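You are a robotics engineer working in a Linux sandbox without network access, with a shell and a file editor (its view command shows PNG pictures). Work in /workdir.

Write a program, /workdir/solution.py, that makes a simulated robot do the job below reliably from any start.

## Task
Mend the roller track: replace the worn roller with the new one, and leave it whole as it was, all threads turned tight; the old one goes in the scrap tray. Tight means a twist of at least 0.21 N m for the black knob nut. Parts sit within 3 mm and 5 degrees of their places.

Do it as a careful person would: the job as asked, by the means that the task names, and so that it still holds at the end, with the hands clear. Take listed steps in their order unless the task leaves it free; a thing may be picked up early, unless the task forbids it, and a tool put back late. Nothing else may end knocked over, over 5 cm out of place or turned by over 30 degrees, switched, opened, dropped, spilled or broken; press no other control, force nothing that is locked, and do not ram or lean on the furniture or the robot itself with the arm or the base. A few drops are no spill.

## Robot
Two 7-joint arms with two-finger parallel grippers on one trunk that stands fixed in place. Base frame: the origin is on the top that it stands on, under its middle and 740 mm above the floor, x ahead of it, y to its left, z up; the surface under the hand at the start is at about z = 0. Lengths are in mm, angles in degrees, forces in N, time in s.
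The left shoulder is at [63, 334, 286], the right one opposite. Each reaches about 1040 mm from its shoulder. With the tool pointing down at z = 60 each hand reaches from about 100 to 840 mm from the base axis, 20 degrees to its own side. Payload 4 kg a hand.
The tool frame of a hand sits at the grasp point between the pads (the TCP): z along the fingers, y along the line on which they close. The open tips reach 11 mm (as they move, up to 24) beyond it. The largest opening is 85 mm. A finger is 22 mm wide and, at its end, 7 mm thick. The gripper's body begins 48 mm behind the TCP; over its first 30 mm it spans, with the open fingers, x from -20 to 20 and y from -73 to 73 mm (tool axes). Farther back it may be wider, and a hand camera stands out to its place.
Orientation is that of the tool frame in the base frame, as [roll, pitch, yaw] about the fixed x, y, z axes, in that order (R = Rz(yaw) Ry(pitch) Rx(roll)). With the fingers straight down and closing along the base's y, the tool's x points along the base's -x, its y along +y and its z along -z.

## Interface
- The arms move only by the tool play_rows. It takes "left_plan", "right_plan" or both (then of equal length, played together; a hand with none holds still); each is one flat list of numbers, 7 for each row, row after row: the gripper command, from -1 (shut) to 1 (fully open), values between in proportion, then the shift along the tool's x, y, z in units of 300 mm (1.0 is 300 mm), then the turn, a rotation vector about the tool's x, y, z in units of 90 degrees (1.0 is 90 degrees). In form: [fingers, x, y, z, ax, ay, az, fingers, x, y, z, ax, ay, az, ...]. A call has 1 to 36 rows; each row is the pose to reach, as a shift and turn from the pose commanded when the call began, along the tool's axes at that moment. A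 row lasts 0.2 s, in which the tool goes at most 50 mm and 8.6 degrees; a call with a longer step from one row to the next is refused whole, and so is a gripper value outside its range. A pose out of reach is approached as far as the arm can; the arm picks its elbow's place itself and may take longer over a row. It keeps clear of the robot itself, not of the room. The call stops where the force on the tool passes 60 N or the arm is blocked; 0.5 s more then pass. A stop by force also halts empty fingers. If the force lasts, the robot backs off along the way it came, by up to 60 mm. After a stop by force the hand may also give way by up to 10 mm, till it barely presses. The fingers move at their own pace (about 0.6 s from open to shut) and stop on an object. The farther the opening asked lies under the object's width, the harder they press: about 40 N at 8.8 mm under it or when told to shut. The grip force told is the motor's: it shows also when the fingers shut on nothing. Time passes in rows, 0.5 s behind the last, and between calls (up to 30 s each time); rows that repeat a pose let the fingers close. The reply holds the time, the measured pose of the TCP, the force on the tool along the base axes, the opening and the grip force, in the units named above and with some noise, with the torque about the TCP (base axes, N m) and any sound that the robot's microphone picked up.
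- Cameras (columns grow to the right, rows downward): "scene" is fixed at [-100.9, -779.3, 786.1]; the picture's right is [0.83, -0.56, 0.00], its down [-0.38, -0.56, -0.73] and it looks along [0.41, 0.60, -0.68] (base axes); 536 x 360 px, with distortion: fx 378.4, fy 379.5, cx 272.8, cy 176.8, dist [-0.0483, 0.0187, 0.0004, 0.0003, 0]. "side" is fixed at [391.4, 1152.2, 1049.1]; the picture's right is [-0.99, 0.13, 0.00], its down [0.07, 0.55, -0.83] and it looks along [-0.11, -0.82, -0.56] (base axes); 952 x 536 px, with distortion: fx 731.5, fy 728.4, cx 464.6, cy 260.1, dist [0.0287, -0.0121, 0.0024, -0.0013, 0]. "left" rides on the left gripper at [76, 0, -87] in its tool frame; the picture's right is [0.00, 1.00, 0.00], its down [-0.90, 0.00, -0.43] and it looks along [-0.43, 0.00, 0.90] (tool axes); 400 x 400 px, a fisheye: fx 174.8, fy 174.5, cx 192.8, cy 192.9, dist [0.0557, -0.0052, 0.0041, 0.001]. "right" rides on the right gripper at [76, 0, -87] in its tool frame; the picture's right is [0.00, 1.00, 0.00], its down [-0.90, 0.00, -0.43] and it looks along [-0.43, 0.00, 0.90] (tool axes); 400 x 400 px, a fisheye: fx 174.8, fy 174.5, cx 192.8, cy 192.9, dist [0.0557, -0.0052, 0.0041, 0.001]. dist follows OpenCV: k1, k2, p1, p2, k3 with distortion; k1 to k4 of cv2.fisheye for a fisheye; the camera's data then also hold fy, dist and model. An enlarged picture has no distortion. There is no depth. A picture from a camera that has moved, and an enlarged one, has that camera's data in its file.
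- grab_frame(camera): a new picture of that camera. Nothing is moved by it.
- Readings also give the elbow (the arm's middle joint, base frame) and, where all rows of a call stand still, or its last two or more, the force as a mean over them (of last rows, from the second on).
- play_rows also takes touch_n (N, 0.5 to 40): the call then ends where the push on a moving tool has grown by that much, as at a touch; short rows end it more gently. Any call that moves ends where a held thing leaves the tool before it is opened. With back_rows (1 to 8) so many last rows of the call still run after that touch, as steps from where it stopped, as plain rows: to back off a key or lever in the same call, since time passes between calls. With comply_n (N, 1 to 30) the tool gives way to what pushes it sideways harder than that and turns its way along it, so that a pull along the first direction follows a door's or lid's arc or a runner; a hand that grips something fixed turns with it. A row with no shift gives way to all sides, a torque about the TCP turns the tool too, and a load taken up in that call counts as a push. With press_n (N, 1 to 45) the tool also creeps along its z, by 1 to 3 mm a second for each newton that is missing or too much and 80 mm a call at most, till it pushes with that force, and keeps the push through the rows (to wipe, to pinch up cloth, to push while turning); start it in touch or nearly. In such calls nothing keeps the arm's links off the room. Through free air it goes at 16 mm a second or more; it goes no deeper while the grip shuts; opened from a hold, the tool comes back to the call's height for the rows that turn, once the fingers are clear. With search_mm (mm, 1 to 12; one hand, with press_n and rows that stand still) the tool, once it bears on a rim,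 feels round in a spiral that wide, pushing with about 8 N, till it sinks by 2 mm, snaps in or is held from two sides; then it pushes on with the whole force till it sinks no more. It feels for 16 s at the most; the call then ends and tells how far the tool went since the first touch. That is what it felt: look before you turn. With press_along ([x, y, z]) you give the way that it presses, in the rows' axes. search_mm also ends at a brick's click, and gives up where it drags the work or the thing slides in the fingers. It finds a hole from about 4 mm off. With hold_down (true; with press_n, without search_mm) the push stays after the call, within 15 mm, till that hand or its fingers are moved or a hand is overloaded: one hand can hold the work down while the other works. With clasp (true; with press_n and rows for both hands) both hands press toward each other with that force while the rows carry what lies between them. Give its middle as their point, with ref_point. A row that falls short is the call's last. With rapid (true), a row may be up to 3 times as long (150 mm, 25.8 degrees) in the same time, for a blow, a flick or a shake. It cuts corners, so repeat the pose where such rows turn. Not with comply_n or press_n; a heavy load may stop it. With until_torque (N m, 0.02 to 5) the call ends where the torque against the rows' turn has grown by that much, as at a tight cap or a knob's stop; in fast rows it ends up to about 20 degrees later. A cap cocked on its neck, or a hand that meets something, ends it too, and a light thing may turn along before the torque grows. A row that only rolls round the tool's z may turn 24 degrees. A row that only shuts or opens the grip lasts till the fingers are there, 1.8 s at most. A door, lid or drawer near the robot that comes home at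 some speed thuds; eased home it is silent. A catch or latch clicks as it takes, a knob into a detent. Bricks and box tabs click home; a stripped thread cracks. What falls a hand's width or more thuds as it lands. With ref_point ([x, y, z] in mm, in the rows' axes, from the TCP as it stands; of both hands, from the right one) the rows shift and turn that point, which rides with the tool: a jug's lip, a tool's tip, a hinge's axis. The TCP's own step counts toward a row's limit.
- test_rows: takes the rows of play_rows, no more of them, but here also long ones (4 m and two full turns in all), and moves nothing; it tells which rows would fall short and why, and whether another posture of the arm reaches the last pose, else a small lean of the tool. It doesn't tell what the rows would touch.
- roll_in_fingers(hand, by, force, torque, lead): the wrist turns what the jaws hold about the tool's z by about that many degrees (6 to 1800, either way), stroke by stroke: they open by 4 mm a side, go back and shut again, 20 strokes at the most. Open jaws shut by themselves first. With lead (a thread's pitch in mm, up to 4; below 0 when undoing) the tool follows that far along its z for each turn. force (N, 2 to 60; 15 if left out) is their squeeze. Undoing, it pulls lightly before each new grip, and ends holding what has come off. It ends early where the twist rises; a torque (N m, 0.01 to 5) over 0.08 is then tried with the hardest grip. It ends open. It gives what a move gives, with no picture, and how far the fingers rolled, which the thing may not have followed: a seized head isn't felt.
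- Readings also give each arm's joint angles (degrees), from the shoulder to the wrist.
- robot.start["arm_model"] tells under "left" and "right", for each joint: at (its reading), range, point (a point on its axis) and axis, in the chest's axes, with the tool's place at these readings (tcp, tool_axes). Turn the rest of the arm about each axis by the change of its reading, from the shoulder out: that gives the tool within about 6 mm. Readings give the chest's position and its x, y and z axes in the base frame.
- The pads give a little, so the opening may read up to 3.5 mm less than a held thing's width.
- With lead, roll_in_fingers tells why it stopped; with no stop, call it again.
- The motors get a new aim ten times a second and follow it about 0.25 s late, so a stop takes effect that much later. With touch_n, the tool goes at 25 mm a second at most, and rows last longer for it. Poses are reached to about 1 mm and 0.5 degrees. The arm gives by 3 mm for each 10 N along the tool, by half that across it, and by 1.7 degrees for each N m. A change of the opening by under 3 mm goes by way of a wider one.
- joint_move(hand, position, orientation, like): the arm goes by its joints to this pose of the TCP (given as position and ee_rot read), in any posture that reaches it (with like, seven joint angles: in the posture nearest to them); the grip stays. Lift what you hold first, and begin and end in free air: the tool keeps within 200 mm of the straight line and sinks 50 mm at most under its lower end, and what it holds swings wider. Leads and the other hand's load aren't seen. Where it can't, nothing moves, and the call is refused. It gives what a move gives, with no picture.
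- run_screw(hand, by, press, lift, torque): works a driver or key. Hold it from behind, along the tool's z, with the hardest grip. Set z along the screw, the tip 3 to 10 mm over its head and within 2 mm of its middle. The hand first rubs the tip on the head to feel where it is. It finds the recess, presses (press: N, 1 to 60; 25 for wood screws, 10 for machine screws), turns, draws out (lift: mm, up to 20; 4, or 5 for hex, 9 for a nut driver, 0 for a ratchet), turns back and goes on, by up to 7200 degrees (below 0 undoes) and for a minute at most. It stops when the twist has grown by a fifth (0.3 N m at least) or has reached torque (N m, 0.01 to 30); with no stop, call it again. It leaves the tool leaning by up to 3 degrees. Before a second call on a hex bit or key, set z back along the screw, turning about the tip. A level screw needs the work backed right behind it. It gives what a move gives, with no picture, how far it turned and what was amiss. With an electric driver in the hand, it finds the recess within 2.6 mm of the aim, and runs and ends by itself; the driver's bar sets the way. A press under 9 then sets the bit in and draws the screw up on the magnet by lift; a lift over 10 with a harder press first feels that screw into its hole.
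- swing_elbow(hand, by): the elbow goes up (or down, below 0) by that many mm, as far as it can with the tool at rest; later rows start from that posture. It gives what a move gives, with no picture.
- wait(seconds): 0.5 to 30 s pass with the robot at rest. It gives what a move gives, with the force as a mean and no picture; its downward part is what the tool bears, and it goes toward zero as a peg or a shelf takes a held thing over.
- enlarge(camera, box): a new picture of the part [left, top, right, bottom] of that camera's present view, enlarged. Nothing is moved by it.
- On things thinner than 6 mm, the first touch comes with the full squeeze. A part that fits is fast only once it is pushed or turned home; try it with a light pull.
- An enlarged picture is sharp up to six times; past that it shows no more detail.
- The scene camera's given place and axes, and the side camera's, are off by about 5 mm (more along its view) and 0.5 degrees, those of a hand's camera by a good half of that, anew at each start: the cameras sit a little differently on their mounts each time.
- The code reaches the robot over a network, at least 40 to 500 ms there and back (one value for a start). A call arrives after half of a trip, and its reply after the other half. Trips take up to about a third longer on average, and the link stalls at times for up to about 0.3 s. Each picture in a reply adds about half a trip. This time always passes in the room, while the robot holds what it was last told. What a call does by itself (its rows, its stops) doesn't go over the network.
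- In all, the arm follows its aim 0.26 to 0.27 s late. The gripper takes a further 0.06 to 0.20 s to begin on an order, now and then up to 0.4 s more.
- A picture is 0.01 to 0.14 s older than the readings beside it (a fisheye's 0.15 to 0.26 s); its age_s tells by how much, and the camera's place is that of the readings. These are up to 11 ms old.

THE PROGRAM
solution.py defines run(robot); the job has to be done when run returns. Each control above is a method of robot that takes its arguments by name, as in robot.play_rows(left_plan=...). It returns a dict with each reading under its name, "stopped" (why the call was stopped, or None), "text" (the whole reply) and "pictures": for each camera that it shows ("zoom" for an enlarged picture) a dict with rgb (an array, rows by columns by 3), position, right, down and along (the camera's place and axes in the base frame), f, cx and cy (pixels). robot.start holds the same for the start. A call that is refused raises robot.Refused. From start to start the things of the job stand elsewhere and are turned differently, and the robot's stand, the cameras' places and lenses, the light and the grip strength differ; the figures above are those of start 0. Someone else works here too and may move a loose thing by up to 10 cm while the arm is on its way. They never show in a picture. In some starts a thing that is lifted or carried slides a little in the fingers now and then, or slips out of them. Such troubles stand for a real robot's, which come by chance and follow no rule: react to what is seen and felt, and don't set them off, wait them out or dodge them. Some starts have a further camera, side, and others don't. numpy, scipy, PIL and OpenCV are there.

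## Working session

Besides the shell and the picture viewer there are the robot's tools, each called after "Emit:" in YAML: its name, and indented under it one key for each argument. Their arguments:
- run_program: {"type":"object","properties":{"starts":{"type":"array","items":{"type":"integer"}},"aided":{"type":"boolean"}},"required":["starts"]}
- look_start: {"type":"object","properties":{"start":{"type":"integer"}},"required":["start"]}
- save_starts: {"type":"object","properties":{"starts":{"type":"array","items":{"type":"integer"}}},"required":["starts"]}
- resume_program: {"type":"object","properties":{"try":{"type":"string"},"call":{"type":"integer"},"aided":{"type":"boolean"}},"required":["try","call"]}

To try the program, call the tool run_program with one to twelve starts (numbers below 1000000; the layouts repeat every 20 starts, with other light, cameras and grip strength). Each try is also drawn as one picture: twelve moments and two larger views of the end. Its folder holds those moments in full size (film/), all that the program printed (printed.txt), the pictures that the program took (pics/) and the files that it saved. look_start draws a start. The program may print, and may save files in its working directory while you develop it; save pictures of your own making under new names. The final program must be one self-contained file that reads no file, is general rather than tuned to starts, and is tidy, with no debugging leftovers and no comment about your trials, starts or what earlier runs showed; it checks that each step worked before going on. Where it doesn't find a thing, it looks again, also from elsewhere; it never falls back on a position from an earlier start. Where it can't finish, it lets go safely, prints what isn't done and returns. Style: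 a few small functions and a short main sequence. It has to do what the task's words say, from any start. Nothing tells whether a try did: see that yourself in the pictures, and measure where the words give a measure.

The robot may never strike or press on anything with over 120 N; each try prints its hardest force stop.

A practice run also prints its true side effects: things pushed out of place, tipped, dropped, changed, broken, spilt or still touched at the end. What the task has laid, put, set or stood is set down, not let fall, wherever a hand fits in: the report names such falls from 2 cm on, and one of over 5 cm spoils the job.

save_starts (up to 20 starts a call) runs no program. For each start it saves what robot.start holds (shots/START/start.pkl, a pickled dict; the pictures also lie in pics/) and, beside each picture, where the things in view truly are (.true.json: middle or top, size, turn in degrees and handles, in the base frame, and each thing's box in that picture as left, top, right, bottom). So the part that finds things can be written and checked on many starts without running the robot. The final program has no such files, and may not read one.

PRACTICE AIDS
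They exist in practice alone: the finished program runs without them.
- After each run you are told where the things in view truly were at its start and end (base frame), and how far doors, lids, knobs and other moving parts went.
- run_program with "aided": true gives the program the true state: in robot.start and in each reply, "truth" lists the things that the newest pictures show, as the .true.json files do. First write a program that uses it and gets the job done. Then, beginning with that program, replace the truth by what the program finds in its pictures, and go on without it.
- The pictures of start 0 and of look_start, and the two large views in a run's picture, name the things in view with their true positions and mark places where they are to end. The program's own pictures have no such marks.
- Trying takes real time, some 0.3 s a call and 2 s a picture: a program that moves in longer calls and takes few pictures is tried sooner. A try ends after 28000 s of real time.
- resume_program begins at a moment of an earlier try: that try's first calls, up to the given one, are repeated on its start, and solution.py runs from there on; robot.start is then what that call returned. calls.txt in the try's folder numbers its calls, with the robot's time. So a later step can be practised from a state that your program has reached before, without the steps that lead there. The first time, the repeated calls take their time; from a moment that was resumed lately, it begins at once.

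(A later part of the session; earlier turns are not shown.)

View /workdir/runs/018_start0/film.png

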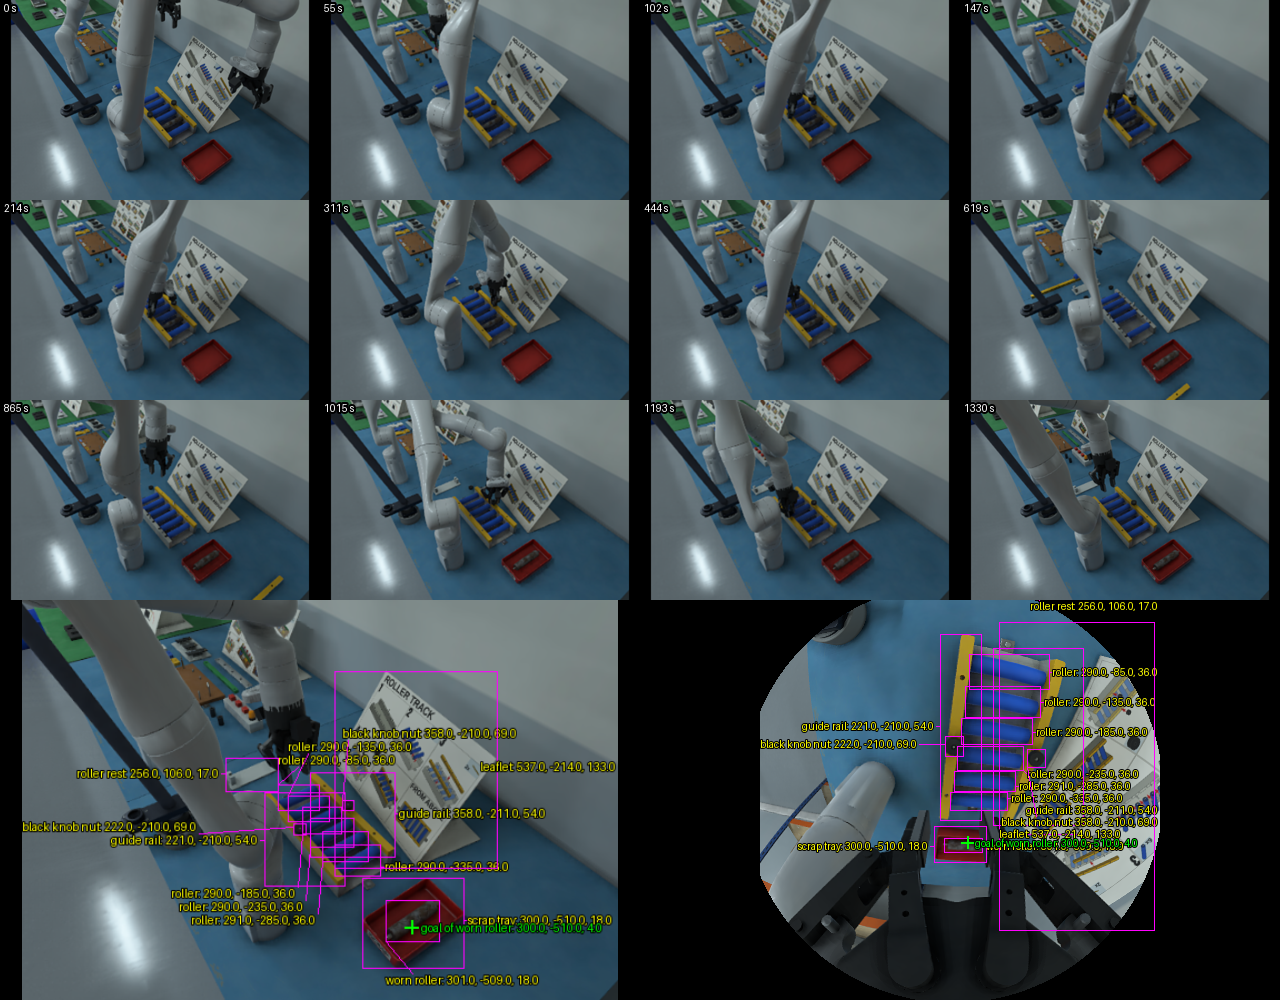

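```bash
cd /workdir/runs && cut -c1-330 018_start3/log.txt | grep -v ' twist ' | head -90
```

```text
  11.3   take_posture  ('left', True, array([-71.,   7.,   4.,  82.,  -1.,  91.,  -0.]))
  20.6   take_posture  ('right', True, array([ 69.,   1.,  10., 101.,  -0.,  78.,   0.]))
  39.0   fit v004 track guess [244. -60.  54. -88.   0.   0.] -> [240.4 -60.2  54.  -89.9   0.    0. ] sup 0.90 None [-0.51, 0.32, 7.6, 0.18, -0.02, -0.02]
  39.0 > survey  
  52.5   fit v007 roller guess [124. 196.  14.  28.   0.   0.] -> [122.9 198.   14.   28.5   0.    0. ] sup 0.35 ('TRUE', [129.0, 192.0, 28.0], -61.0, 90) 
  52.5   locate roller 9 fits -> [128.4 192.   28.   28.7   0.    0. ] ('TRUE', [129.0, 192.0, 28.0], -61.0, 90)
  52.5   fit v007 scrap tray guess [ 252.  -360.    17.5    0.     0.     0. ] -> [ 251.9 -361.4   17.5   -0.3    0.     0. ] sup 0.88 None 
  52.5   locate scrap tray 2 fits -> [ 251.9 -361.4   17.5   -0.3    0.     0. ] None
  52.5 > survey  {'wide': False}
  73.9   take_posture  ('right', True, array([-21., -12., -16., 118.,  -4.,  74.,   6.]))
  73.9 > take_off near knob 
  80.7    f 7 ['touch_n'] [172.5 -60.1  87.6 -72.8   0.   -0. ] lag [-0.1 -0.2  0.4] F [0.5, 0.3, -0.4] Tz 0.0 gap 38.4 0.0 J [ -65  -43 -104  131  -56   53  -75]  
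  81.9   take_hold near knob (0, 140)
 176.7    f 5 ['touch_n'] [172.4 -60.4 119.2 207.3   0.2  -0.2] lag [ 0.   0.1 -0.7] F [-0.1, 0.7, -0.7] Tz 0.02 gap 27.8 37.6 J [-104  -17 -163  130   -9   34  154]  
 176.7   choose near knob pick [172.4 -60.3 118.5 207.4   0.   -0. ] place [268.  208.   26.  180.1   0.   -0. ] target [ 268.   208.     7.5 -179.9    0.     0. ]
 189.4    f 33 ['touch_n'] [267.6 207.5  26.2 180.2   0.1   0.2] lag [ 0.4  0.5 -5.2] F [0.3, 0.0, 0.7] Tz 0.02 gap 27.8 37.6 J [ -99  -56 -151   76  -29   55  134] stopped in row 33 (right hand): the force on the tool changed by as much as was asked; the commanded pose now lies on the row's li 
 189.4   lower  True
 192.8 > survey  {'wide': False}
 211.8   take_posture  ('right', True, array([-22., -12., -16., 118.,  -4.,  74.,   6.]))
 211.8 > take_off far knob 
 219.2    f 7 ['touch_n'] [308.3 -60.8  87.7 -92.8   0.1   0. ] lag [0.1 0.7 0.3] F [0.6, -0.2, -0.7] Tz 0.02 gap 38.3 0.0 J [ -89  -50 -104  118  -58   62  -80]  
 220.5   take_hold far knob (0, 140)
 317.1    f 5 ['touch_n'] [308.1 -59.6 118.3 187.4   0.1  -0.2] lag [ 0.3 -0.5  0.2] F [0.1, 0.4, -1.3] Tz 0.02 gap 26.3 38.1 J [-114  -26 -151  117  -19   42  163]  
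 317.1   choose far knob pick [308.4 -60.1 118.5 187.4   0.   -0. ] place [268.  172.   26.   90.1   0.   -0. ] target [268.  172.    7.5  90.1   0.    0. ]
 330.4    f 33 ['touch_n'] [268.8 172.   23.9  90.2   0.   -0.1] lag [-0.8  0.  -2.9] F [0.0, -0.2, 1.2] Tz 0.01 gap 26.0 37.9 J [ -91  -58 -135   84  -45   57   58] stopped in row 33 (right hand): the force on the tool changed by as much as was asked; the commanded pose now lies on the row's li 
 330.4   lower  True
 333.7 > survey  {'wide': False}
 347.2   take_posture  ('right', True, array([-22., -12., -16., 118.,  -4.,  74.,   7.]))
 347.2 > take_off near rail 
 347.2   choose near rail pick [172.4 -60.3  73.5  90.1   0.   -0. ] place [ 316.  -548.    27.5    0.1    0.    -0. ] target [ 316.  -548.     8.  -179.9    0.     0. ]
 353.5   fit v017 guide rail guess [172.4 -60.3  54.  -89.9   0.    0. ] -> [172.6 -60.8  54.  -89.9   0.    0. ] sup 1.00 ('TRUE', [172.0, -60.0, 54.0], -90.0, 0) 
 358.0    f 10 ['touch_n'] [173.2 -60.5  72.6  90.2   0.    0.3] lag [-0.6 -0.3  0.9] F [0.5, 0.4, -0.9] Tz 0.0 gap 37.4 0.1 J [ 40  29 -36 132  35  28 -14]  
 359.4   fit v018 guide rail guess [172.6 -60.8  54.  -89.9   0.    0. ] -> [172.9 -60.9  54.6 -90.    0.5  -0. ] sup 1.00 ('TRUE', [173.0, -60.0, 54.0], -90.0, 0) 
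 362.7    f 10 ['touch_n'] [172.3 -59.9 119.9  90.2   0.3  -0.1] lag [ 0.3 -0.9 -0.4] F [-0.4, -1.0, -1.2] Tz 0.0 gap 18.1 37.3 J [ 33  22 -44 128  26  38  -5]  
 377.9    f 33 ['touch_n'] [ 316.1 -548.4   31.7    0.3    0.     0.1] lag [-0.1  0.4 -9.2] F [-0.5, 0.7, 0.9] Tz 0.05 gap 18.1 37.5 J [-50  34 -13 127  21  21  20] stopped in row 32 (right hand): the force on the tool changed by as much as was asked; the commanded pose now lies on the row's li 
 382.4    f 18 ['touch_n'] [ 315.7 -547.1  119.2   -0.2   -0.1    0. ] lag [ 0.3 -0.9  0.3] F [-0.7, -0.3, -1.2] Tz 0.02 gap 18.1 37.8 J [-57  22 -21 122  13  38  27]  
 382.4   lower  False
 390.8    f 33 ['touch_n'] [ 315.9 -548.5   31.7   -0.2   -0.1    0.1] lag [ 0.1  0.5 -9.2] F [1.5, 0.1, 1.0] Tz 0.05 gap 18.1 37.8 J [-50  34 -12 127  20  21  21] stopped in row 32 (right hand): the force on the tool changed by as much as was asked; the commanded pose now lies on the row's li 
 395.2    f 18 ['touch_n'] [ 316.3 -546.7  119.8    0.2    0.2   -0.3] lag [-0.3 -1.3 -0.3] F [1.0, -0.2, -1.0] Tz -0.04 gap 18.1 38.1 J [-56  22 -20 122  13  38  27]  
 395.2   lower  False
 403.5    f 33 ['touch_n'] [ 316.1 -547.2   31.8    0.2   -0.1    0. ] lag [-0.1 -0.8 -9.3] F [0.9, -0.2, 0.6] Tz -0.08 gap 18.1 37.7 J [-50  34 -12 127  20  20  21] stopped in row 32 (right hand): the force on the tool changed by as much as was asked; the commanded pose now lies on the row's li 
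 407.9    f 18 ['touch_n'] [ 315.9 -548.2  119.1    0.2   -0.1    0. ] lag [0.1 0.2 0.4] F [-0.3, -0.5, -1.2] Tz -0.03 gap 18.1 38.1 J [-56  22 -20 122  12  38  28]  
 407.9   lower  False
 407.9 !! Trouble: the near rail does not go down into its place.
 407.9 > recover  
 407.9   choose near rail pick [ 316.  -548.   119.5    0.1    0.    -0. ] place [ 316.  -548.    27.5    0.1    0.    -0. ] target [ 316.  -548.     8.  -179.9    0.     0. ]
 418.4    f 33 ['touch_n'] [ 314.9 -548.5   31.5   -0.1   -0.1   -0.1] lag [ 1.1  0.5 -9. ] F [-1.2, -0.1, 1.1] Tz 0.08 gap 18.1 37.6 J [-49  34 -12 127  19  20  22] stopped in row 32 (right hand): the force on the tool changed by as much as was asked; the commanded pose now lies on the row's li 
 422.8    f 18 ['touch_n'] [ 317.2 -547.8  120.3   -0.1    0.1   -0.1] lag [-1.2 -0.2 -0.8] F [0.1, 0.2, -1.1] Tz -0.02 gap 18.1 37.7 J [-55  22 -19 122  12  38  28]  
 422.8   lower  False
 431.2    f 33 ['touch_n'] [ 315.5 -547.5   31.5   -0.1    0.    -0.1] lag [ 0.5 -0.5 -9. ] F [-0.2, 0.6, 0.1] Tz 0.01 gap 18.1 38.0 J [-49  34 -11 127  18  20  22] stopped in row 32 (right hand): the force on the tool changed by as much as was asked; the commanded pose now lies on the row's li 
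 435.6    f 18 ['touch_n'] [ 317.7 -548.6  119.7    0.3    0.1   -0. ] lag [-1.7  0.6 -0.2] F [-0.4, -0.2, -1.7] Tz 0.01 gap 18.1 37.8 J [-55  22 -18 122  11  38  29]  
 435.6   lower  False
 444.1    f 33 ['touch_n'] [ 316.9 -548.1   31.5    0.4    0.    -0. ] lag [-0.9  0.1 -9. ] F [0.8, 0.5, 0.5] Tz -0.01 gap 18.1 37.7 J [-49  34 -11 127  18  20  23] stopped in row 32 (right hand): the force on the tool changed by as much as was asked; the commanded pose now lies on the row's li 
 448.5    f 18 ['touch_n'] [ 315.6 -548.2  119.6   -0.2    0.1    0. ] lag [ 0.4  0.2 -0.1] F [-1.1, -0.3, -0.8] Tz -0.01 gap 18.1 37.6 J [-54  22 -18 122  11  38  29]  
 448.5   lower  False
 455.8    f 34 ['touch_n'] [ 316.  -547.9   31.3   -0.1    0.     0. ] lag [  0.   -0.1 -11.3] F [0.4, 0.4, 0.3] Tz 0.07 gap 18.1 37.2 J [-48  34 -10 127  17  20  24] stopped in row 32 (right hand): the force on the tool changed by as much as was asked; the commanded pose now lies on the row's li 
 458.7 > survey  {'wide': False}
 474.8   take_posture  ('right', True, array([ 84.,  36.,  18.,  58., -10.,  88.,   7.]))
 474.8   fit v021 guide rail guess [ 316.  -547.9   11.8  179.9    0.     0. ] -> [ 316.1 -546.6   11.8 -179.8    0.     0. ] sup 0.82 ('TRUE', [316.0, -548.0, 8.0], 180.0, 0) 
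 474.8   locate guide rail 1 fits -> [ 316.1 -546.6   11.8 -179.8    0.     0. ] ('TRUE', [316.0, -548.0, 8.0], 180.0, 0)
 474.8 > take_off near rail 
 474.8 > survey  {'wide': False}
 489.4   take_posture  ('right', True, array([-22., -12., -16., 118.,  -4.,  74.,   6.]))
 489.4 > take_off far rail 
 489.4   choose far rail pick [308.4 -60.1  73.5  90.1   0.   -0. ] place [316.  316.   27.5   0.1   0.   -0. ] target [ 316.   316.     8.  -179.9    0.     0. ]
 495.8   fit v025 guide rail guess [308.4 -60.1  54.  -89.9   0.    0. ] -> [308.5 -60.4  54.  -89.9   0.    0. ] sup 1.00 ('TRUE', [308.0, -60.0, 54.0], -90.0, 0) 
 500.5    f 10 ['touch_n'] [309.1 -59.6  73.7  90.   -0.1  -0. ] lag [-0.6 -0.8 -0.2] F [0.0, 0.0, -0.6] Tz 0.02 gap 37.9 0.1 J [ 24  34 -32 119  30  35  13]  
 501.8   fit v026 guide rail guess [308.5 -60.4  54.  -89.9   0.    0. ] -> [308.7 -61.   54.6 -90.    0.5  -0. ] sup 1.00 ('TRUE', [309.0, -60.0, 54.0], -90.0, 0) 
 505.2    f 10 ['touch_n'] [309.  -60.5 119.3  90.   -0.1  -0.1] lag [-0.5  0.1  0.2] F [-0.3, 0.3, -1.2] Tz -0.01 gap 18.0 37.8 J [ 20  28 -37 116  25  43  18]  
 519.8    f 33 ['touch_n'] [315.2 316.1  27.7  -0.1  -0.1  -0. ] lag [ 0.8 -0.1 -5.2] F [0.1, -1.1, 0.5] Tz -0.04 gap 18.0 38.1 J [ 65  70 -12  37  12  73 -73] stopped in row 33 (right hand): the force on the tool changed by as much as was asked; the commanded pose now lies on the row's li 
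 519.8   lower  True
 522.7 > survey  {'wide': False}
 534.7 > scrap worn roller 
 534.7   fit v029 scrap tray guess [ 251.9 -361.4   17.5   -0.3    0.     0. ] -> [ 252.  -361.8   17.5    0.2    0.     0. ] sup 0.86 ('TRUE', [250.0, -360.0, 18.0], -90.0, 0) 
 534.7   locate scrap tray 1 fits -> [ 252.  -361.8   17.5    0.2    0.     0. ] ('TRUE', [250.0, -360.0, 18.0], -90.0, 0)
 534.7   choose worn roller pick [ 243.3 -135.2   53.3    0.1   12.    -0. ] place [ 254.8 -361.8   34.8    0.2   12.    -0. ] target [ 252.  -361.8   17.5    0.2    0.     0. ]
 543.2    f 13 ['touch_n'] [ 242.9 -136.    53.2   -0.1   12.    -0.1] lag [0.4 0.8 0.1] F [0.1, -0.6, -0.4] Tz -0.01 gap 38.0 0.2 J [ 26  31 -16 130   1  29 -42]  
 547.8    f 13 ['touch_n'] [ 243.5 -136.5  116.8   -0.1   12.    -0. ] lag [-0.2  1.3  0.5] F [1.2, -0.1, -1.0] Tz -0.01 gap 28.1 37.8 J [ 23  21 -19 126  -2  43 -40]  
 550.8   fit v030 scrap tray guess [ 252.  -361.8   17.5    0.2    0.     0. ] -> [ 250.9 -359.9   17.5    0.4    0.     0. ] sup 0.60 ('TRUE', [250.0, -360.0, 18.0], -90.0, 0) 
 550.8   locate scrap tray 6 fits -> [ 250.9 -359.9   17.5    0.4    0.     0. ] ('TRUE', [250.0, -360.0, 18.0], -90.0, 0)
 562.7    f 30 ['touch_n'] [ 255.5 -362.5   37.6    0.3   12.    -0. ] lag [-0.7  0.7 -7.8] F [0.3, -0.2, -0.8] Tz -0.01 gap 28.1 38.5 J [-10  30  -3 140   9  22  -1] stopped in row 29 (right hand): the force on the tool changed by as much as was asked; the commanded pose now lies on the row's li 
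 562.7   lower  True
 565.6   fit v031 worn roller guess [ 252.  -361.8   17.5    0.2    0.     0. ] -> [ 252.2 -360.7   17.5   -0.1    0.     0. ] sup 0.31 ('TRUE', [253.0, -361.0, 18.0], -90.0, 90) 
 565.6   locate worn roller 15 fits -> None None
 565.6   fit v031 scrap tray guess [ 252.  -361.8   17.5    0.2    0.     0. ] -> [ 251.  -360.1   17.5    0.5    0.     0. ] sup 0.86 ('TRUE', [250.0, -360.0, 18.0], -90.0, 0) 
 565.6   locate scrap tray 1 fits -> [ 251.  -360.1   17.5    0.5    0.     0. ] ('TRUE', [250.0, -360.0, 18.0], -90.0, 0)
 565.6 !! Trouble: the worn roller is not seen in the tray.
 565.6 > recover  
 573.7 > survey  {'wide': False}
 583.8   fit v034 worn roller guess [ 252.  -361.8   17.5    0.2    0.     0. ] -> [ 247.5 -375.6   17.5  -22.     0.     0. ] sup 0.24 ('TRUE', [253.0, -361.0, 18.0], -90.0, 90) 
```

```bash
cd /workdir/runs && cut -c1-300 018_start2/log.txt | grep -v ' twist ' | awk '$1>560 && $1<800' ; echo; cut -c1-300 018_start19/log.txt | awk '$1>470 && $1<580'; for s in 0 2 19; do grep ' twist ' 018_start$s/log.txt | awk '{printf "%s:%s ", $1, $3}'; echo; done
```

```text
 563.4   fit v048 guide rail guess [222.5 -11.6  99.8 -89.7  -0.3   0.1] -> [223.2 -11.6 100.3 -89.7  -0.2   0.1] sup 1.00 ('TRUE', [223.0, -11.0, 100.0], -90.0, 0) 
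 568.0    f 17 ['touch_n'] [222.8 -10.6  89.5  89.8  -0.2   0. ] lag [ -0.4  -0.  -21. ] F [-0.3, -1.0, 0.3] Tz 0.01 gap 17.9 33.4 J [ 76  27  18 121 -15  34  42] stopped in row 12 (right hand): the force on the tool changed by as much as was asked; the commanded pose now lies on the row's li 
 572.4    f 3 ['press_n', 'search_mm', 'press_along'] [221.7 -11.2  73.5  90.2  -0.2  -0. ] lag [ 1.1  0.6 16. ] F [-0.2, -0.6, 1.9] Tz 0.05 gap 17.9 33.7 J [ 75  29  16 122 -16  31  43] stopped in row 3 (right hand): it sank and bears again, or is held from two sides; the commanded pose is now the 
 572.4   lower  True
 575.2   fit v049 guide rail guess [222.4 -10.6  54.  -89.9   0.    0. ] -> [222.3 -10.8  54.  -89.8   0.    0. ] sup 1.00 ('TRUE', [222.0, -11.0, 54.0], -90.0, 0) 
 575.2 > survey  {'wide': False}
 586.4   fit v052 black knob nut guess [  64.   136.     7.5 -179.9    0.     0. ] -> [  64.6  134.7    7.5 -179.9    0.     0. ] sup 0.83 ('TRUE', [64.0, 136.0, 8.0], -16.0, 0) 
 586.4   locate black knob nut 1 fits -> [  64.6  134.7    7.5 -179.9    0.     0. ] ('TRUE', [64.0, 136.0, 8.0], -16.0, 0)
 586.4 > screw_on far knob 
 586.4   choose far knob pick [ 64.6 134.7  26.   60.1   0.   -0. ] place [358.4 -10.4  94.   60.1   0.   -0. ] target [358.4 -10.4  75.5  60.1   0.    0. ]
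 590.9   fit v053 black knob nut guess [  64.6  134.7    7.5 -179.9    0.     0. ] -> [  64.5  135.6    7.5 -179.9    0.     0. ] sup 0.83 ('TRUE', [64.0, 136.0, 8.0], -16.0, 0) 
 597.0    f 19 ['touch_n'] [ 64.1 134.6  26.   60.1   0.1  -0.2] lag [0.4 1.  0. ] F [0.1, 0.0, -0.2] Tz 0.0 gap 38.2 0.1 J [ 98  43  14 103 -16  36 -15]  
 602.7    f 19 ['touch_n'] [ 64.4 135.  119.2  60.1   0.1  -0.2] lag [ 0.1  0.6 -0.7] F [0.1, 0.4, 0.4] Tz -0.03 gap 26.1 34.1 J [101  34  18  99 -13  50 -18]  
 606.2   fit v054 black knob nut guess [358.9  -9.8  99.7  60.2   0.    0.2] -> [359.9  -6.1  96.7  60.2   0.    0.2] sup 0.31 ('TRUE', [360.0, -7.0, 94.0], -9.0, 25) 
 609.3    f 10 ['touch_n'] [359.  -11.  110.3  60.2   0.    0.3] lag [ -0.6   0.6 -21.3] F [0.4, 0.6, 0.7] Tz -0.04 gap 26.1 34.0 J [ 59  32  18 105 -14  45  26] stopped in row 5 (right hand): the force on the tool changed by as much as was asked; the commanded pose now lies on the row's lin 
 617.1    f 3 ['press_n', 'search_mm', 'press_along'] [355.2 -15.3 101.7  60.3  -0.2   0.7] lag [3.8 4.3 8.6] F [0.6, -0.4, 0.9] Tz 0.01 gap 26.1 33.4 J [ 58  32  17 107 -14  43  27] stopped in row 3 (right hand): it sank and bears again, or is held from two sides; the commanded pose is now the meas
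 634.4    f 3 ['press_n', 'search_mm', 'press_along'] [355.2 -15.  101.2  59.8  -0.6   0.6] lag [ 0.  -0.3  0.5] F [-0.2, -1.0, 12.1] Tz -0.01 gap 26.1 33.3 J [ 57  32  15 107 -13  42  26]  
 635.9    f 4 ['touch_n'] [357.  -10.4 113.1  60.3   0.4   0.2] lag [1.4 0.  5.4] F [-0.8, -0.5, -0.1] Tz 0.01 gap 26.1 33.5 J [ 58  31  16 105 -12  46  24]  
 635.9   lower  False
 635.9   fit v055 black knob nut guess [356.9 -10.5  94.6  60.3   0.4   0.2] -> [360.4  -5.4  90.8  60.3   0.4   0.2] sup 0.25 ('TRUE', [359.0, -8.0, 89.0], -9.0, 23) 
 638.8    f 9 ['touch_n'] [357.1 -10.6 109.9  60.3   0.4   0.2] lag [  1.3   0.2 -20.9] F [0.0, -0.2, 1.1] Tz 0.0 gap 26.1 33.5 J [ 58  32  16 105 -12  45  24] stopped in row 3 (right hand): the force on the tool changed by as much as was asked; the commanded pose now lies on the row's lin 
 644.1    f 3 ['press_n', 'search_mm', 'press_along'] [355.6 -14.5 101.4  60.4   0.6   0.2] lag [1.5 3.9 8.5] F [-0.2, 0.4, 1.0] Tz 0.02 gap 26.1 33.9 J [ 57  32  15 106 -11  44  24] stopped in row 3 (right hand): it sank and bears again, or is held from two sides; the commanded pose is now the meas
 652.0    f 3 ['press_n', 'search_mm', 'press_along'] [355.  -15.5 101.5  60.4  -1.7   0.4] lag [ 0.6  1.  -0.1] F [-0.5, -0.3, 1.5] Tz 0.03 gap 26.1 33.8 J [ 56  31  14 108 -12  40  25] stopped in row 3 (right hand): it sank and bears again, or is held from two sides; the commanded pose is now the 
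 653.5    f 4 ['touch_n'] [359.  -10.6 118.8  60.3  -0.3  -0.3] lag [-0.6  0.2 -0.3] F [-0.3, 0.1, -0.3] Tz 0.01 gap 26.1 34.0 J [ 57  30  15 105 -10  46  23]  
 653.5   lower  False
 653.5   fit v056 black knob nut guess [359.1 -10.6 100.3  60.3  -0.3  -0.3] -> [362.   -5.   97.   60.3  -0.3  -0.3] sup 0.29 ('TRUE', [361.0, -8.0, 94.0], -9.0, 24) 
 656.8    f 10 ['touch_n'] [358.6 -10.3 110.   60.3  -0.1   0.2] lag [ -0.2  -0.1 -21. ] F [0.1, -0.8, 1.6] Tz 0.01 gap 26.1 34.1 J [ 56  32  14 105 -11  45  24] stopped in row 5 (right hand): the force on the tool changed by as much as was asked; the commanded pose now lies on the row's lin 
 663.2    f 3 ['press_n', 'search_mm', 'press_along'] [355.7 -14.1 101.4  60.    1.3  -0.3] lag [2.9 3.8 8.6] F [-0.2, 0.0, 0.7] Tz 0.01 gap 26.1 33.5 J [ 57  33  14 105 -10  45  22] stopped in row 3 (right hand): it sank and bears again, or is held from two sides; the commanded pose is now the meas
 680.5    f 3 ['press_n', 'search_mm', 'press_along'] [355.4 -14.2 101.1  59.4   0.4  -0.4] lag [0.3 0.1 0.3] F [2.4, 3.0, 11.2] Tz -0.05 gap 26.1 33.4 J [ 56  32  13 106  -9  43  21]  
 681.9    f 4 ['touch_n'] [356.  -13.1 112.1  59.9   0.9  -0. ] lag [2.4 2.7 6.4] F [-0.1, -0.6, -0.1] Tz -0.05 gap 26.1 33.5 J [ 56  31  12 105  -9  46  21]  
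 681.9   lower  False
 681.9 !! Trouble: the far knob does not go down into its place.
 681.9 > recover  
 681.9   choose far knob pick [358.4 -10.4 118.5  60.1   0.   -0. ] place [136.  208.   26.   45.1   0.   -0. ] target [136.  208.    7.5  45.1   0.    0. ]
 693.5    f 33 ['touch_n'] [134.7 206.4  34.   45.3   0.3   0.1] lag [  1.3   1.6 -13. ] F [0.0, 0.3, 0.8] Tz -0.01 gap 26.1 33.9 J [ 90  49  13  86 -14  47 -26] stopped in row 30 (right hand): the force on the tool changed by as much as was asked; the commanded pose now lies on the row's li 
 697.6    f 17 ['touch_n'] [136.2 207.4 118.7  44.8   0.   -0.3] lag [-0.2  0.6 -0.2] F [-0.3, 0.2, -0.1] Tz 0.01 gap 26.1 33.9 J [ 90  42  15  82 -12  58 -28]  
 697.6   lower  False
 705.5    f 33 ['touch_n'] [135.6 207.7  34.   44.8   0.   -0.3] lag [  0.4   0.3 -13. ] F [-0.4, -0.6, 0.5] Tz -0.01 gap 26.1 33.8 J [ 89  49  13  85 -13  47 -27] stopped in row 31 (right hand): the force on the tool changed by as much as was asked; the commanded pose now lies on the row's li 
 709.5    f 17 ['touch_n'] [136.2 208.  119.1  45.4   0.2   0.2] lag [-0.2  0.  -0.6] F [-0.2, 0.5, -1.0] Tz 0.02 gap 26.1 33.7 J [ 89  42  13  82 -11  58 -28]  
 709.5   lower  False
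 717.4    f 33 ['touch_n'] [136.5 208.6  34.1  45.3   0.    0.5] lag [ -0.5  -0.6 -13.1] F [-0.4, 0.8, 0.8] Tz 0.0 gap 26.1 33.8 J [ 88  49  11  86 -12  46 -27] stopped in row 31 (right hand): the force on the tool changed by as much as was asked; the commanded pose now lies on the row's li 
 721.5    f 17 ['touch_n'] [135.  208.1 118.6  45.    0.1  -0.2] lag [ 1.  -0.1 -0.1] F [0.1, 0.4, 0.7] Tz 0.01 gap 26.1 33.8 J [ 89  42  12  82 -10  58 -30]  
 721.5   lower  False
 728.2    f 33 ['touch_n'] [135.7 208.3  33.9  45.    0.2  -0.2] lag [  0.3  -0.3 -13.9] F [-0.3, -1.3, 0.2] Tz 0.01 gap 26.1 34.3 J [ 88  49  11  85 -11  47 -28] stopped in row 30 (right hand): the force on the tool changed by as much as was asked; the commanded pose now lies on the row's li 
 731.0 > survey  {'wide': False}
 744.3   take_posture  ('right', True, array([ -5., -12., -14., 118.,  -3.,  74.,   6.]))
 744.3   fit v059 black knob nut guess [135.7 208.2  15.4  45.    0.    0. ] -> [143.5 208.6  15.4  45.    0.    0. ] sup 0.50 ('TRUE', [140.0, 213.0, 8.0], -23.0, 0) 
 744.3   locate black knob nut 16 fits -> [139.8 211.8   7.5   0.    0.    0. ] ('TRUE', [140.0, 213.0, 8.0], -23.0, 0)
 744.3 > screw_on far knob 
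 744.3   choose far knob pick [139.8 211.8  26.   60.    0.   -0. ] place [358.4 -10.4  94.   60.1   0.   -0. ] target [358.4 -10.4  75.5  60.1   0.    0. ]
 756.9   fit v060 black knob nut guess [139.8 211.8   7.5   0.    0.    0. ] -> [140.3 212.1   7.5   0.    0.    0. ] sup 1.00 ('TRUE', [140.0, 213.0, 8.0], -23.0, 0) 
 762.8    f 19 ['touch_n'] [140.4 211.6  26.1  60.   -0.1  -0. ] lag [-0.1  0.5 -0.1] F [-0.4, -0.3, 0.2] Tz -0.01 gap 38.0 0.0 J [ 60  58 -40  83  41  54 -52]  
 768.5    f 19 ['touch_n'] [140.5 212.1 119.5  60.   -0.1  -0. ] lag [-0.2 -0.  -1. ] F [0.9, -0.5, -0.3] Tz 0.0 gap 27.7 33.7 J [ 59  50 -43  79  35  64 -47]  
 772.0   fit v061 black knob nut guess [359.2  -9.9 101.2  60.1  -0.1   0. ] -> [359.4  -9.7 101.2  60.1  -0.1   0. ] sup 0.67 ('TRUE', [360.0, -9.0, 101.0], -22.0, 1) 
 775.6    f 10 ['touch_n'] [359.1  -9.8 101.7  60.1  -0.1  -0. ] lag [ -0.7  -0.6 -12.7] F [-0.6, -0.3, -0.1] Tz 0.01 gap 27.7 33.7 J [ 16  42 -47 104  39  52 -22] stopped in row 8 (right hand): the force on the tool changed by as much as was asked; the commanded pose now lies on the row's lin 
 779.5    f 3 ['press_n', 'search_mm', 'press_along'] [357.6 -10.8  93.6  60.1  -0.1  -0. ] lag [1.5 1.  8.1] F [1.2, -0.8, 0.9] Tz 0.01 gap 27.7 33.9 J [ 17  42 -46 105  39  50 -22] stopped in row 3 (right hand): it sank and bears again, or is held from two sides; the commanded pose is now the meas
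 779.5   lower  True
 788.4    f 7 ['touch_n'] [358.3 -10.3  93.5 187.   -0.1  -0. ] lag [ 0.1 -0.1  0.5] F [-0.4, -0.6, 0.5] Tz 0.0 gap 38.3 0.1 J [  6  59 -74 104  62  70  86]  
 789.6   take_hold far knob (0, 140)
 797.1    f 34 ['until_torque'] [357.9  -9.8  93.8 -93.    0.1  -0.1] lag [ 0.5 -0.6  0.2] F [-0.7, 2.3, 0.8] Tz 0.01 gap 26.4 33.9 J [  42   33   -6  105    5   42 -144]  

 476.5    f 33 ['touch_n'] [171.7 -56.4  27.4  90.3  -0.1   0.2] lag [ 0.3  0.4 -4.9] F [0.6, -2.4, 2.9] Tz 0.09 gap 17.9 42.2 J [ 69  32   3 135  -7  13  30] stopped in row 33 (right hand): the force on the tool changed by as much as was asked; the commanded pose now lies on the row's li 
 476.5   lower  True
 479.2 > survey  {'wide': False}
 493.7   take_posture  ('right', True, array([-60.,  14.,   2.,  92.,  -1.,  75.,   1.]))
 493.7 > scrap worn roller 
 493.7   fit v026 scrap tray guess [ 302.5 -710.7   17.5    0.4    0.     0. ] -> [ 302.7 -710.6   17.5    0.2    0.     0. ] sup 0.62 ('TRUE', [300.0, -710.0, 18.0], -90.0, 0) 
 493.7   locate scrap tray 3 fits -> [ 302.7 -710.6   17.5    0.2    0.     0. ] ('TRUE', [300.0, -710.0, 18.0], -90.0, 0)
 493.7   choose worn roller pick [ 290.2 -485.7   51.5    0.4    0.    -0. ] place [ 302.7 -710.6   33.     0.2    0.    -0. ] target [ 302.7 -710.6   17.5    0.2    0.     0. ]
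 502.5    f 13 ['touch_n'] [ 289.9 -485.5   51.2    0.3    0.1   -0.1] lag [ 0.3 -0.2  0.3] F [0.0, 1.1, -0.8] Tz -0.02 gap 37.8 0.1 J [-40  27  -7 137  12  17  22]  
 506.8    f 13 ['touch_n'] [ 289.7 -485.2  115.8    0.4    0.    -0.2] lag [ 0.5 -0.5 -0.3] F [-0.3, -0.4, -0.6] Tz 0.0 gap 28.2 41.9 J [-45  16 -13 132   7  32  27]  
 509.6   fit v027 scrap tray guess [ 302.7 -710.6   17.5    0.2    0.     0. ] -> [ 300.  -710.7   17.5    0.4    0.     0. ] sup 0.65 ('TRUE', [300.0, -710.0, 18.0], -90.0, 0) 
 509.6   locate scrap tray 6 fits -> [ 300.  -710.7   17.5    0.4    0.     0. ] ('TRUE', [300.0, -710.0, 18.0], -90.0, 0)
 520.3    f 30 ['touch_n'] [ 302.8 -710.5   33.1    0.3    0.1   -0.1] lag [-0.1 -0.1 -5.1] F [-0.6, 0.6, -0.5] Tz 0.0 gap 28.2 41.5 J [-62  41  -7 105   9  34  50] stopped in row 30 (right hand): the force on the tool changed by as much as was asked; the commanded pose now lies on the row's li 
 520.3   lower  True
 523.2   fit v028 worn roller guess [ 302.7 -710.6   17.5    0.2    0.     0. ] -> [ 295.3 -716.6   17.5    1.7    0.     0. ] sup 0.30 ('TRUE', [303.0, -709.0, 18.0], -90.0, 90) 
 523.2   locate worn roller 16 fits -> None None
 523.2   fit v028 scrap tray guess [ 302.7 -710.6   17.5    0.2    0.     0. ] -> [ 299.7 -710.4   17.5    0.4    0.     0. ] sup 0.57 ('TRUE', [300.0, -710.0, 18.0], -90.0, 0) 
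 523.2   locate scrap tray 6 fits -> [ 299.6 -711.6   13.1    0.5    1.1    0. ] ('TRUE', [300.0, -710.0, 18.0], -90.0, 0)
 523.2 !! Trouble: the worn roller is not seen in the tray.
 523.2 > recover  
 530.4 > survey  {'wide': False}
 544.2   take_posture  ('right', True, array([ 23.,  -4., -20., 112.,  -2.,  72.,   3.]))
 544.2   fit v031 worn roller guess [ 302.7 -710.6   17.5    0.2    0.     0. ] -> [ 303.5 -709.5   17.5    0.2    0.     0. ] sup 0.82 ('TRUE', [303.0, -709.0, 18.0], -90.0, 90) 
 544.2   locate worn roller 1 fits -> [ 303.5 -709.5   17.5    0.2    0.     0. ] ('TRUE', [303.0, -709.0, 18.0], -90.0, 90)
 544.2 > scrap worn roller 
 544.2   fit v031 scrap tray guess [ 302.7 -710.6   17.5    0.2    0.     0. ] -> [ 302.5 -710.8   17.5    0.3    0.     0. ] sup 0.63 None 
 544.2   locate scrap tray 6 fits -> [ 302.5 -710.8   17.5    0.3    0.     0. ] None
 544.2 > survey  {'wide': False}
 559.3   take_posture  ('right', True, array([-59.,  14.,   4.,  92.,  -1.,  75.,   1.]))
 559.3   fit v034 roller guess [ 402.  -179.3   28.     1.7    0.     0. ] -> [ 402.3 -178.9   28.     1.8    0.     0. ] sup 0.75 ('TRUE', [402.0, -180.0, 28.0], -89.0, 90) 
 559.3   locate roller 1 fits -> [ 402.3 -178.9   28.     1.8    0.     0. ] ('TRUE', [402.0, -180.0, 28.0], -89.0, 90)
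 559.3 > put_in new roller 
 559.3   choose new roller pick [ 402.3 -178.9   43.5    1.8    0.    -0. ] place [ 290.2 -485.7   51.5    0.4    0.    -0. ] target [ 290.2 -485.7   36.     0.4    0.     0. ]
 565.8   fit v035 roller guess [ 402.3 -178.9   28.     1.8    0.     0. ] -> [ 401.4 -180.3   28.     1.6    0.     0. ] sup 0.86 ('TRUE', [402.0, -180.0, 28.0], -89.0, 90) 
 570.8    f 15 ['touch_n'] [ 400.9 -180.1   43.5    1.8    0.     0. ] lag [ 0.5 -0.2  0. ] F [-0.1, -0.6, -0.1] Tz -0.01 gap 38.1 0.1 J [  6  37 -25 119  30  30 -51]  
 572.1   fit v036 roller guess [ 401.4 -180.3   28.     1.6    0.     0. ] -> [ 401.7 -180.7   28.     1.6    0.2   -0. ] sup 0.50 ('TRUE', [402.0, -180.0, 28.0], -89.0, 90) 
 576.2    f 15 ['touch_n'] [ 401.1 -180.6  115.3    1.8    0.     0. ] lag [0.3 0.3 0.2] F [0.4, -0.5, -1.0] Tz -0.01 gap 27.7 42.1 J [ -1  29 -33 116  23  42 -45]  
 579.6   fit v037 roller guess [ 289.2 -485.7  100.3    0.5    0.3   -0.1] -> [ 290.4 -486.2  100.3    0.4    0.3   -0.1] sup 0.85 ('TRUE', [290.0, -486.0, 101.0], -90.0, 90) 
1089.3:0.31 1090.6:0.09 1091.7:0.02 1092.8:-0.04 1094.0:0.26 1095.2:0.22 1096.3:0.45 1097.5:0.38 1098.6:0.45 1315.2:0.26 1316.3:0.25 1323.5:0.41 1324.8:0.50 
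897.4:0.09 898.2:0.42 899.1:0.44 900.0:0.55 1063.5:0.24 1064.4:0.44 1065.4:0.48 
843.7:0.30 844.6:0.25 845.4:0.50 846.3:0.57 1054.1:0.45 1055.0:0.32 1062.0:0.31 
```

```bash
cd /workdir/runs && cut -c1-400 018_start3/log.txt | grep -v ' twist ' | tail -n +91 | head -40; cat 018_start0/printed.txt | head; tail -20 018_start0/calls.txt | cut -c1-200; cat ../dev/vv.py ../dev/ov.py
```

```text
 583.8   locate worn roller 16 fits -> None None
 583.8 > survey  {'wide': True}
 628.3    f 25 [] [128.4 243.4 318.8 142.3   0.    0.3] lag [-17.3  14.4   1.2] F [-0.3, -0.7, -0.1] Tz 0.0 gap 37.4 0.1 J [ 65  47 -54  47  37  99  41]  ['right hand out of reach, approached as far as the arm can: row 22 (row 22: the arm would meet the other arm; short by 8.0 mm and 5.0 degrees)']
 628.3 !! Trouble: the arm did not get where it was sent.
 628.3 > recover  
 630.3 > survey  {'wide': True}
 665.5    f 25 [] [129.1 244.3 320.4 142.1   0.    0.2] lag [-18.   13.5  -0.4] F [0.8, -0.5, -0.1] Tz 0.03 gap 37.4 0.0 J [ 65  47 -55  46  38 100  40]  ['right hand out of reach, approached as far as the arm can: row 22 (row 22: the arm would meet the other arm; short by 8.0 mm and 5.0 degrees)']
 665.5 !! Trouble: the arm did not get where it was sent.
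 665.5 > recover  
 667.4 > survey  {'wide': True}
 702.6    f 25 [] [128.3 242.6 320.5 141.9   0.1   0.2] lag [-17.2  15.2  -0.5] F [-0.2, 0.7, -0.4] Tz 0.03 gap 37.4 0.1 J [ 64  48 -57  47  39 100  39]  ['right hand out of reach, approached as far as the arm can: row 22 (row 22: the arm would meet the other arm; short by 9.0 mm and 5.0 degrees)']
 702.6 !! Trouble: the arm did not get where it was sent.
 702.6 > recover  
 704.6 > survey  {'wide': True}
 739.7    f 25 [] [128.7 244.8 319.1 142.1  -0.1   0.1] lag [-17.6  13.    0.9] F [-1.4, 1.4, 0.3] Tz -0.02 gap 37.4 0.1 J [ 64  48 -58  47  40 100  39]  ['right hand out of reach, approached as far as the arm can: row 22 (row 22: the arm would meet the other arm; short by 8.0 mm and 5.0 degrees)']
 739.7 !! Trouble: the arm did not get where it was sent.
 739.7 > recover  
 741.7 > survey  {'wide': True}
 776.9    f 25 [] [127.8 243.5 320.1 141.6   0.2  -0.1] lag [-16.7  14.3  -0.1] F [-0.6, -0.5, -0.1] Tz -0.03 gap 37.4 0.1 J [ 64  48 -59  47  41 100  38]  ['right hand out of reach, approached as far as the arm can: row 22 (row 22: the arm would meet the other arm; short by 9.0 mm and 5.0 degrees)']
 776.9 !! Trouble: the arm did not get where it was sent.
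 776.9 > recover  
 778.8 > survey  {'wide': True}
 813.7    f 25 [] [127.5 243.1 319.2 142.1  -0.1   0.2] lag [-16.4  14.7   0.8] F [-0.2, -0.3, -0.9] Tz 0.05 gap 37.4 0.0 J [ 63  49 -62  47  43 101  38]  ['right hand out of reach, approached as far as the arm can: row 22 (row 22: the arm would meet the other arm; short by 8.0 mm and 5.0 degrees)']
 813.7 !! Trouble: the arm did not get where it was sent.
 813.7 > recover  
 815.7 !! Stopped, as a step went wrong again and again. Not done: scrap the worn roller, put in the new roller, put in the far rail, put in the near rail, screw on the far knob, screw on the near knob.
 834.3 Trouble: the near rail does not go down into its place. 
END 1329.3 searches 8
366 1255.0 s play_rows
367 1259.3 s play_rows
368 1265.4 s play_rows
369 1269.8 s play_rows
370 1276.0 s play_rows
371 1280.3 s play_rows
372 1287.0 s play_rows
373 1291.3 s play_rows
374 1298.1 s play_rows
375 1302.4 s play_rows
376 1309.5 s play_rows
377 1314.0 s play_rows
378 1315.2 s play_rows
379 1316.3 s play_rows
380 1322.3 s play_rows
381 1323.5 s play_rows
382 1324.8 s play_rows
383 1326.1 s play_rows
384 1327.4 s play_rows
385 1329.3 s play_rows
# vv.py out ncols run:start:n ...   -> montage of pickled views with truth overlay
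import sys,pickle,numpy as np,cv2
sys.path.insert(0,'/workdir/dev')
ns={}
for f in ('a_geometry','b_vision'): exec(open(f'/workdir/dev/src/{f}.py').read(),ns)
globals().update(ns)
def load(spec):
    r,s,n=spec.split(':'); return pickle.load(open(f'/workdir/runs/{int(r):03d}_start{s}/v{int(n):03d}.pkl','rb'))
if __name__=='__main__':
    out,nc=sys.argv[1],int(sys.argv[2]); ims=[]
    for spec in sys.argv[3:]:
        d=load(spec); im=cv2.resize(d['pic']['rgb'][...,::-1].copy(),None,fx=1.5,fy=1.5,interpolation=cv2.INTER_CUBIC)
        cv2.putText(im,spec,(5,20),0,0.6,(0,255,255),1); ims.append(im)
    while len(ims)%nc: ims.append(ims[0]*0)
    cv2.imwrite(out,np.vstack([np.hstack(ims[i:i+nc]) for i in range(0,len(ims),nc)]))
# ov.py out ncols name spec...  zoomed crop around the named thing nearest the tool, with true outline
import sys; from vv import *
K={'knob':('black knob nut',KNOB),'roller':('roller',ROLLER),'worn':('worn roller',WORN),'rail':('guide rail',RAIL)}
def true_pose(d,key):
    T=[t for t in d['truth'] if t['name']==K[key][0] and 'centre' in t]
    t=min(T,key=lambda t:np.linalg.norm((t['centre']-d['tool'][:3,3])[:2]))
    return frame(t['centre'],t['yaw']+(90 if key in('roller','worn') else 0)),t
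if __name__=='__main__':
    out,nc,key=sys.argv[1],int(sys.argv[2]),sys.argv[3]; ims=[]
    for spec in sys.argv[4:]:
        d=load(spec); v=View(d['pic'],d['corr'],d['gap']); P,t=true_pose(d,key)
        px=v.project(apply(P,outline(v,K[key][1],P)[0]))[0]
        c=(px.min(0)+px.max(0))/2; h=max(np.ptp(px,axis=0).max()*0.65,25); s=500/(2*h)
        M=np.array([[s,0,250-s*c[0]],[0,s,250-s*c[1]]])
        im=cv2.warpAffine(d['pic']['rgb'][...,::-1].copy(),M,(500,500),flags=cv2.INTER_CUBIC)
        for p in px: cv2.circle(im,tuple(np.round(M@np.r_[p,1]).astype(int).tolist()),1,(0,255,0),-1)
        cv2.putText(im,spec,(5,20),0,0.6,(0,255,255),1); ims.append(im)
    while len(ims)%nc: ims.append(ims[0]*0)
    cv2.imwrite(out,np.vstack([np.hstack(ims[i:i+nc]) for i in range(0,len(ims),nc)]))
```

View /workdir/runs/018_start3/film.png

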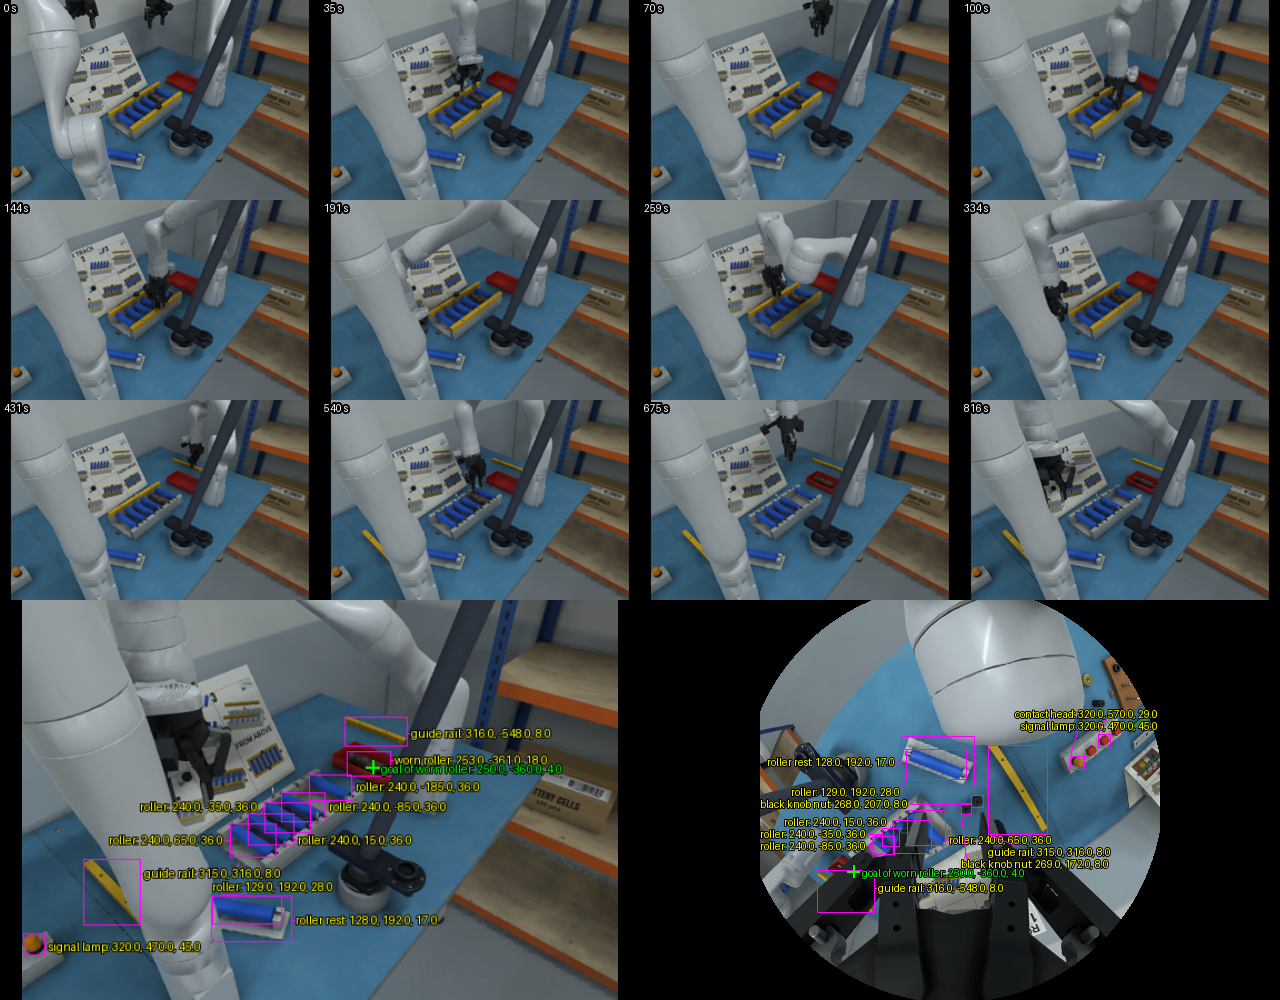

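```bash
cd /workdir/dev && python3 ov.py /tmp/m1.png 3 worn 18:0:28 18:3:31 18:19:28 18:3:33 18:3:34 18:19:31 && python3 vv.py /tmp/m2.png 3 18:0:28 18:3:31 18:19:28 18:2:54 18:2:55 18:2:61
```

```text
(no output)
```

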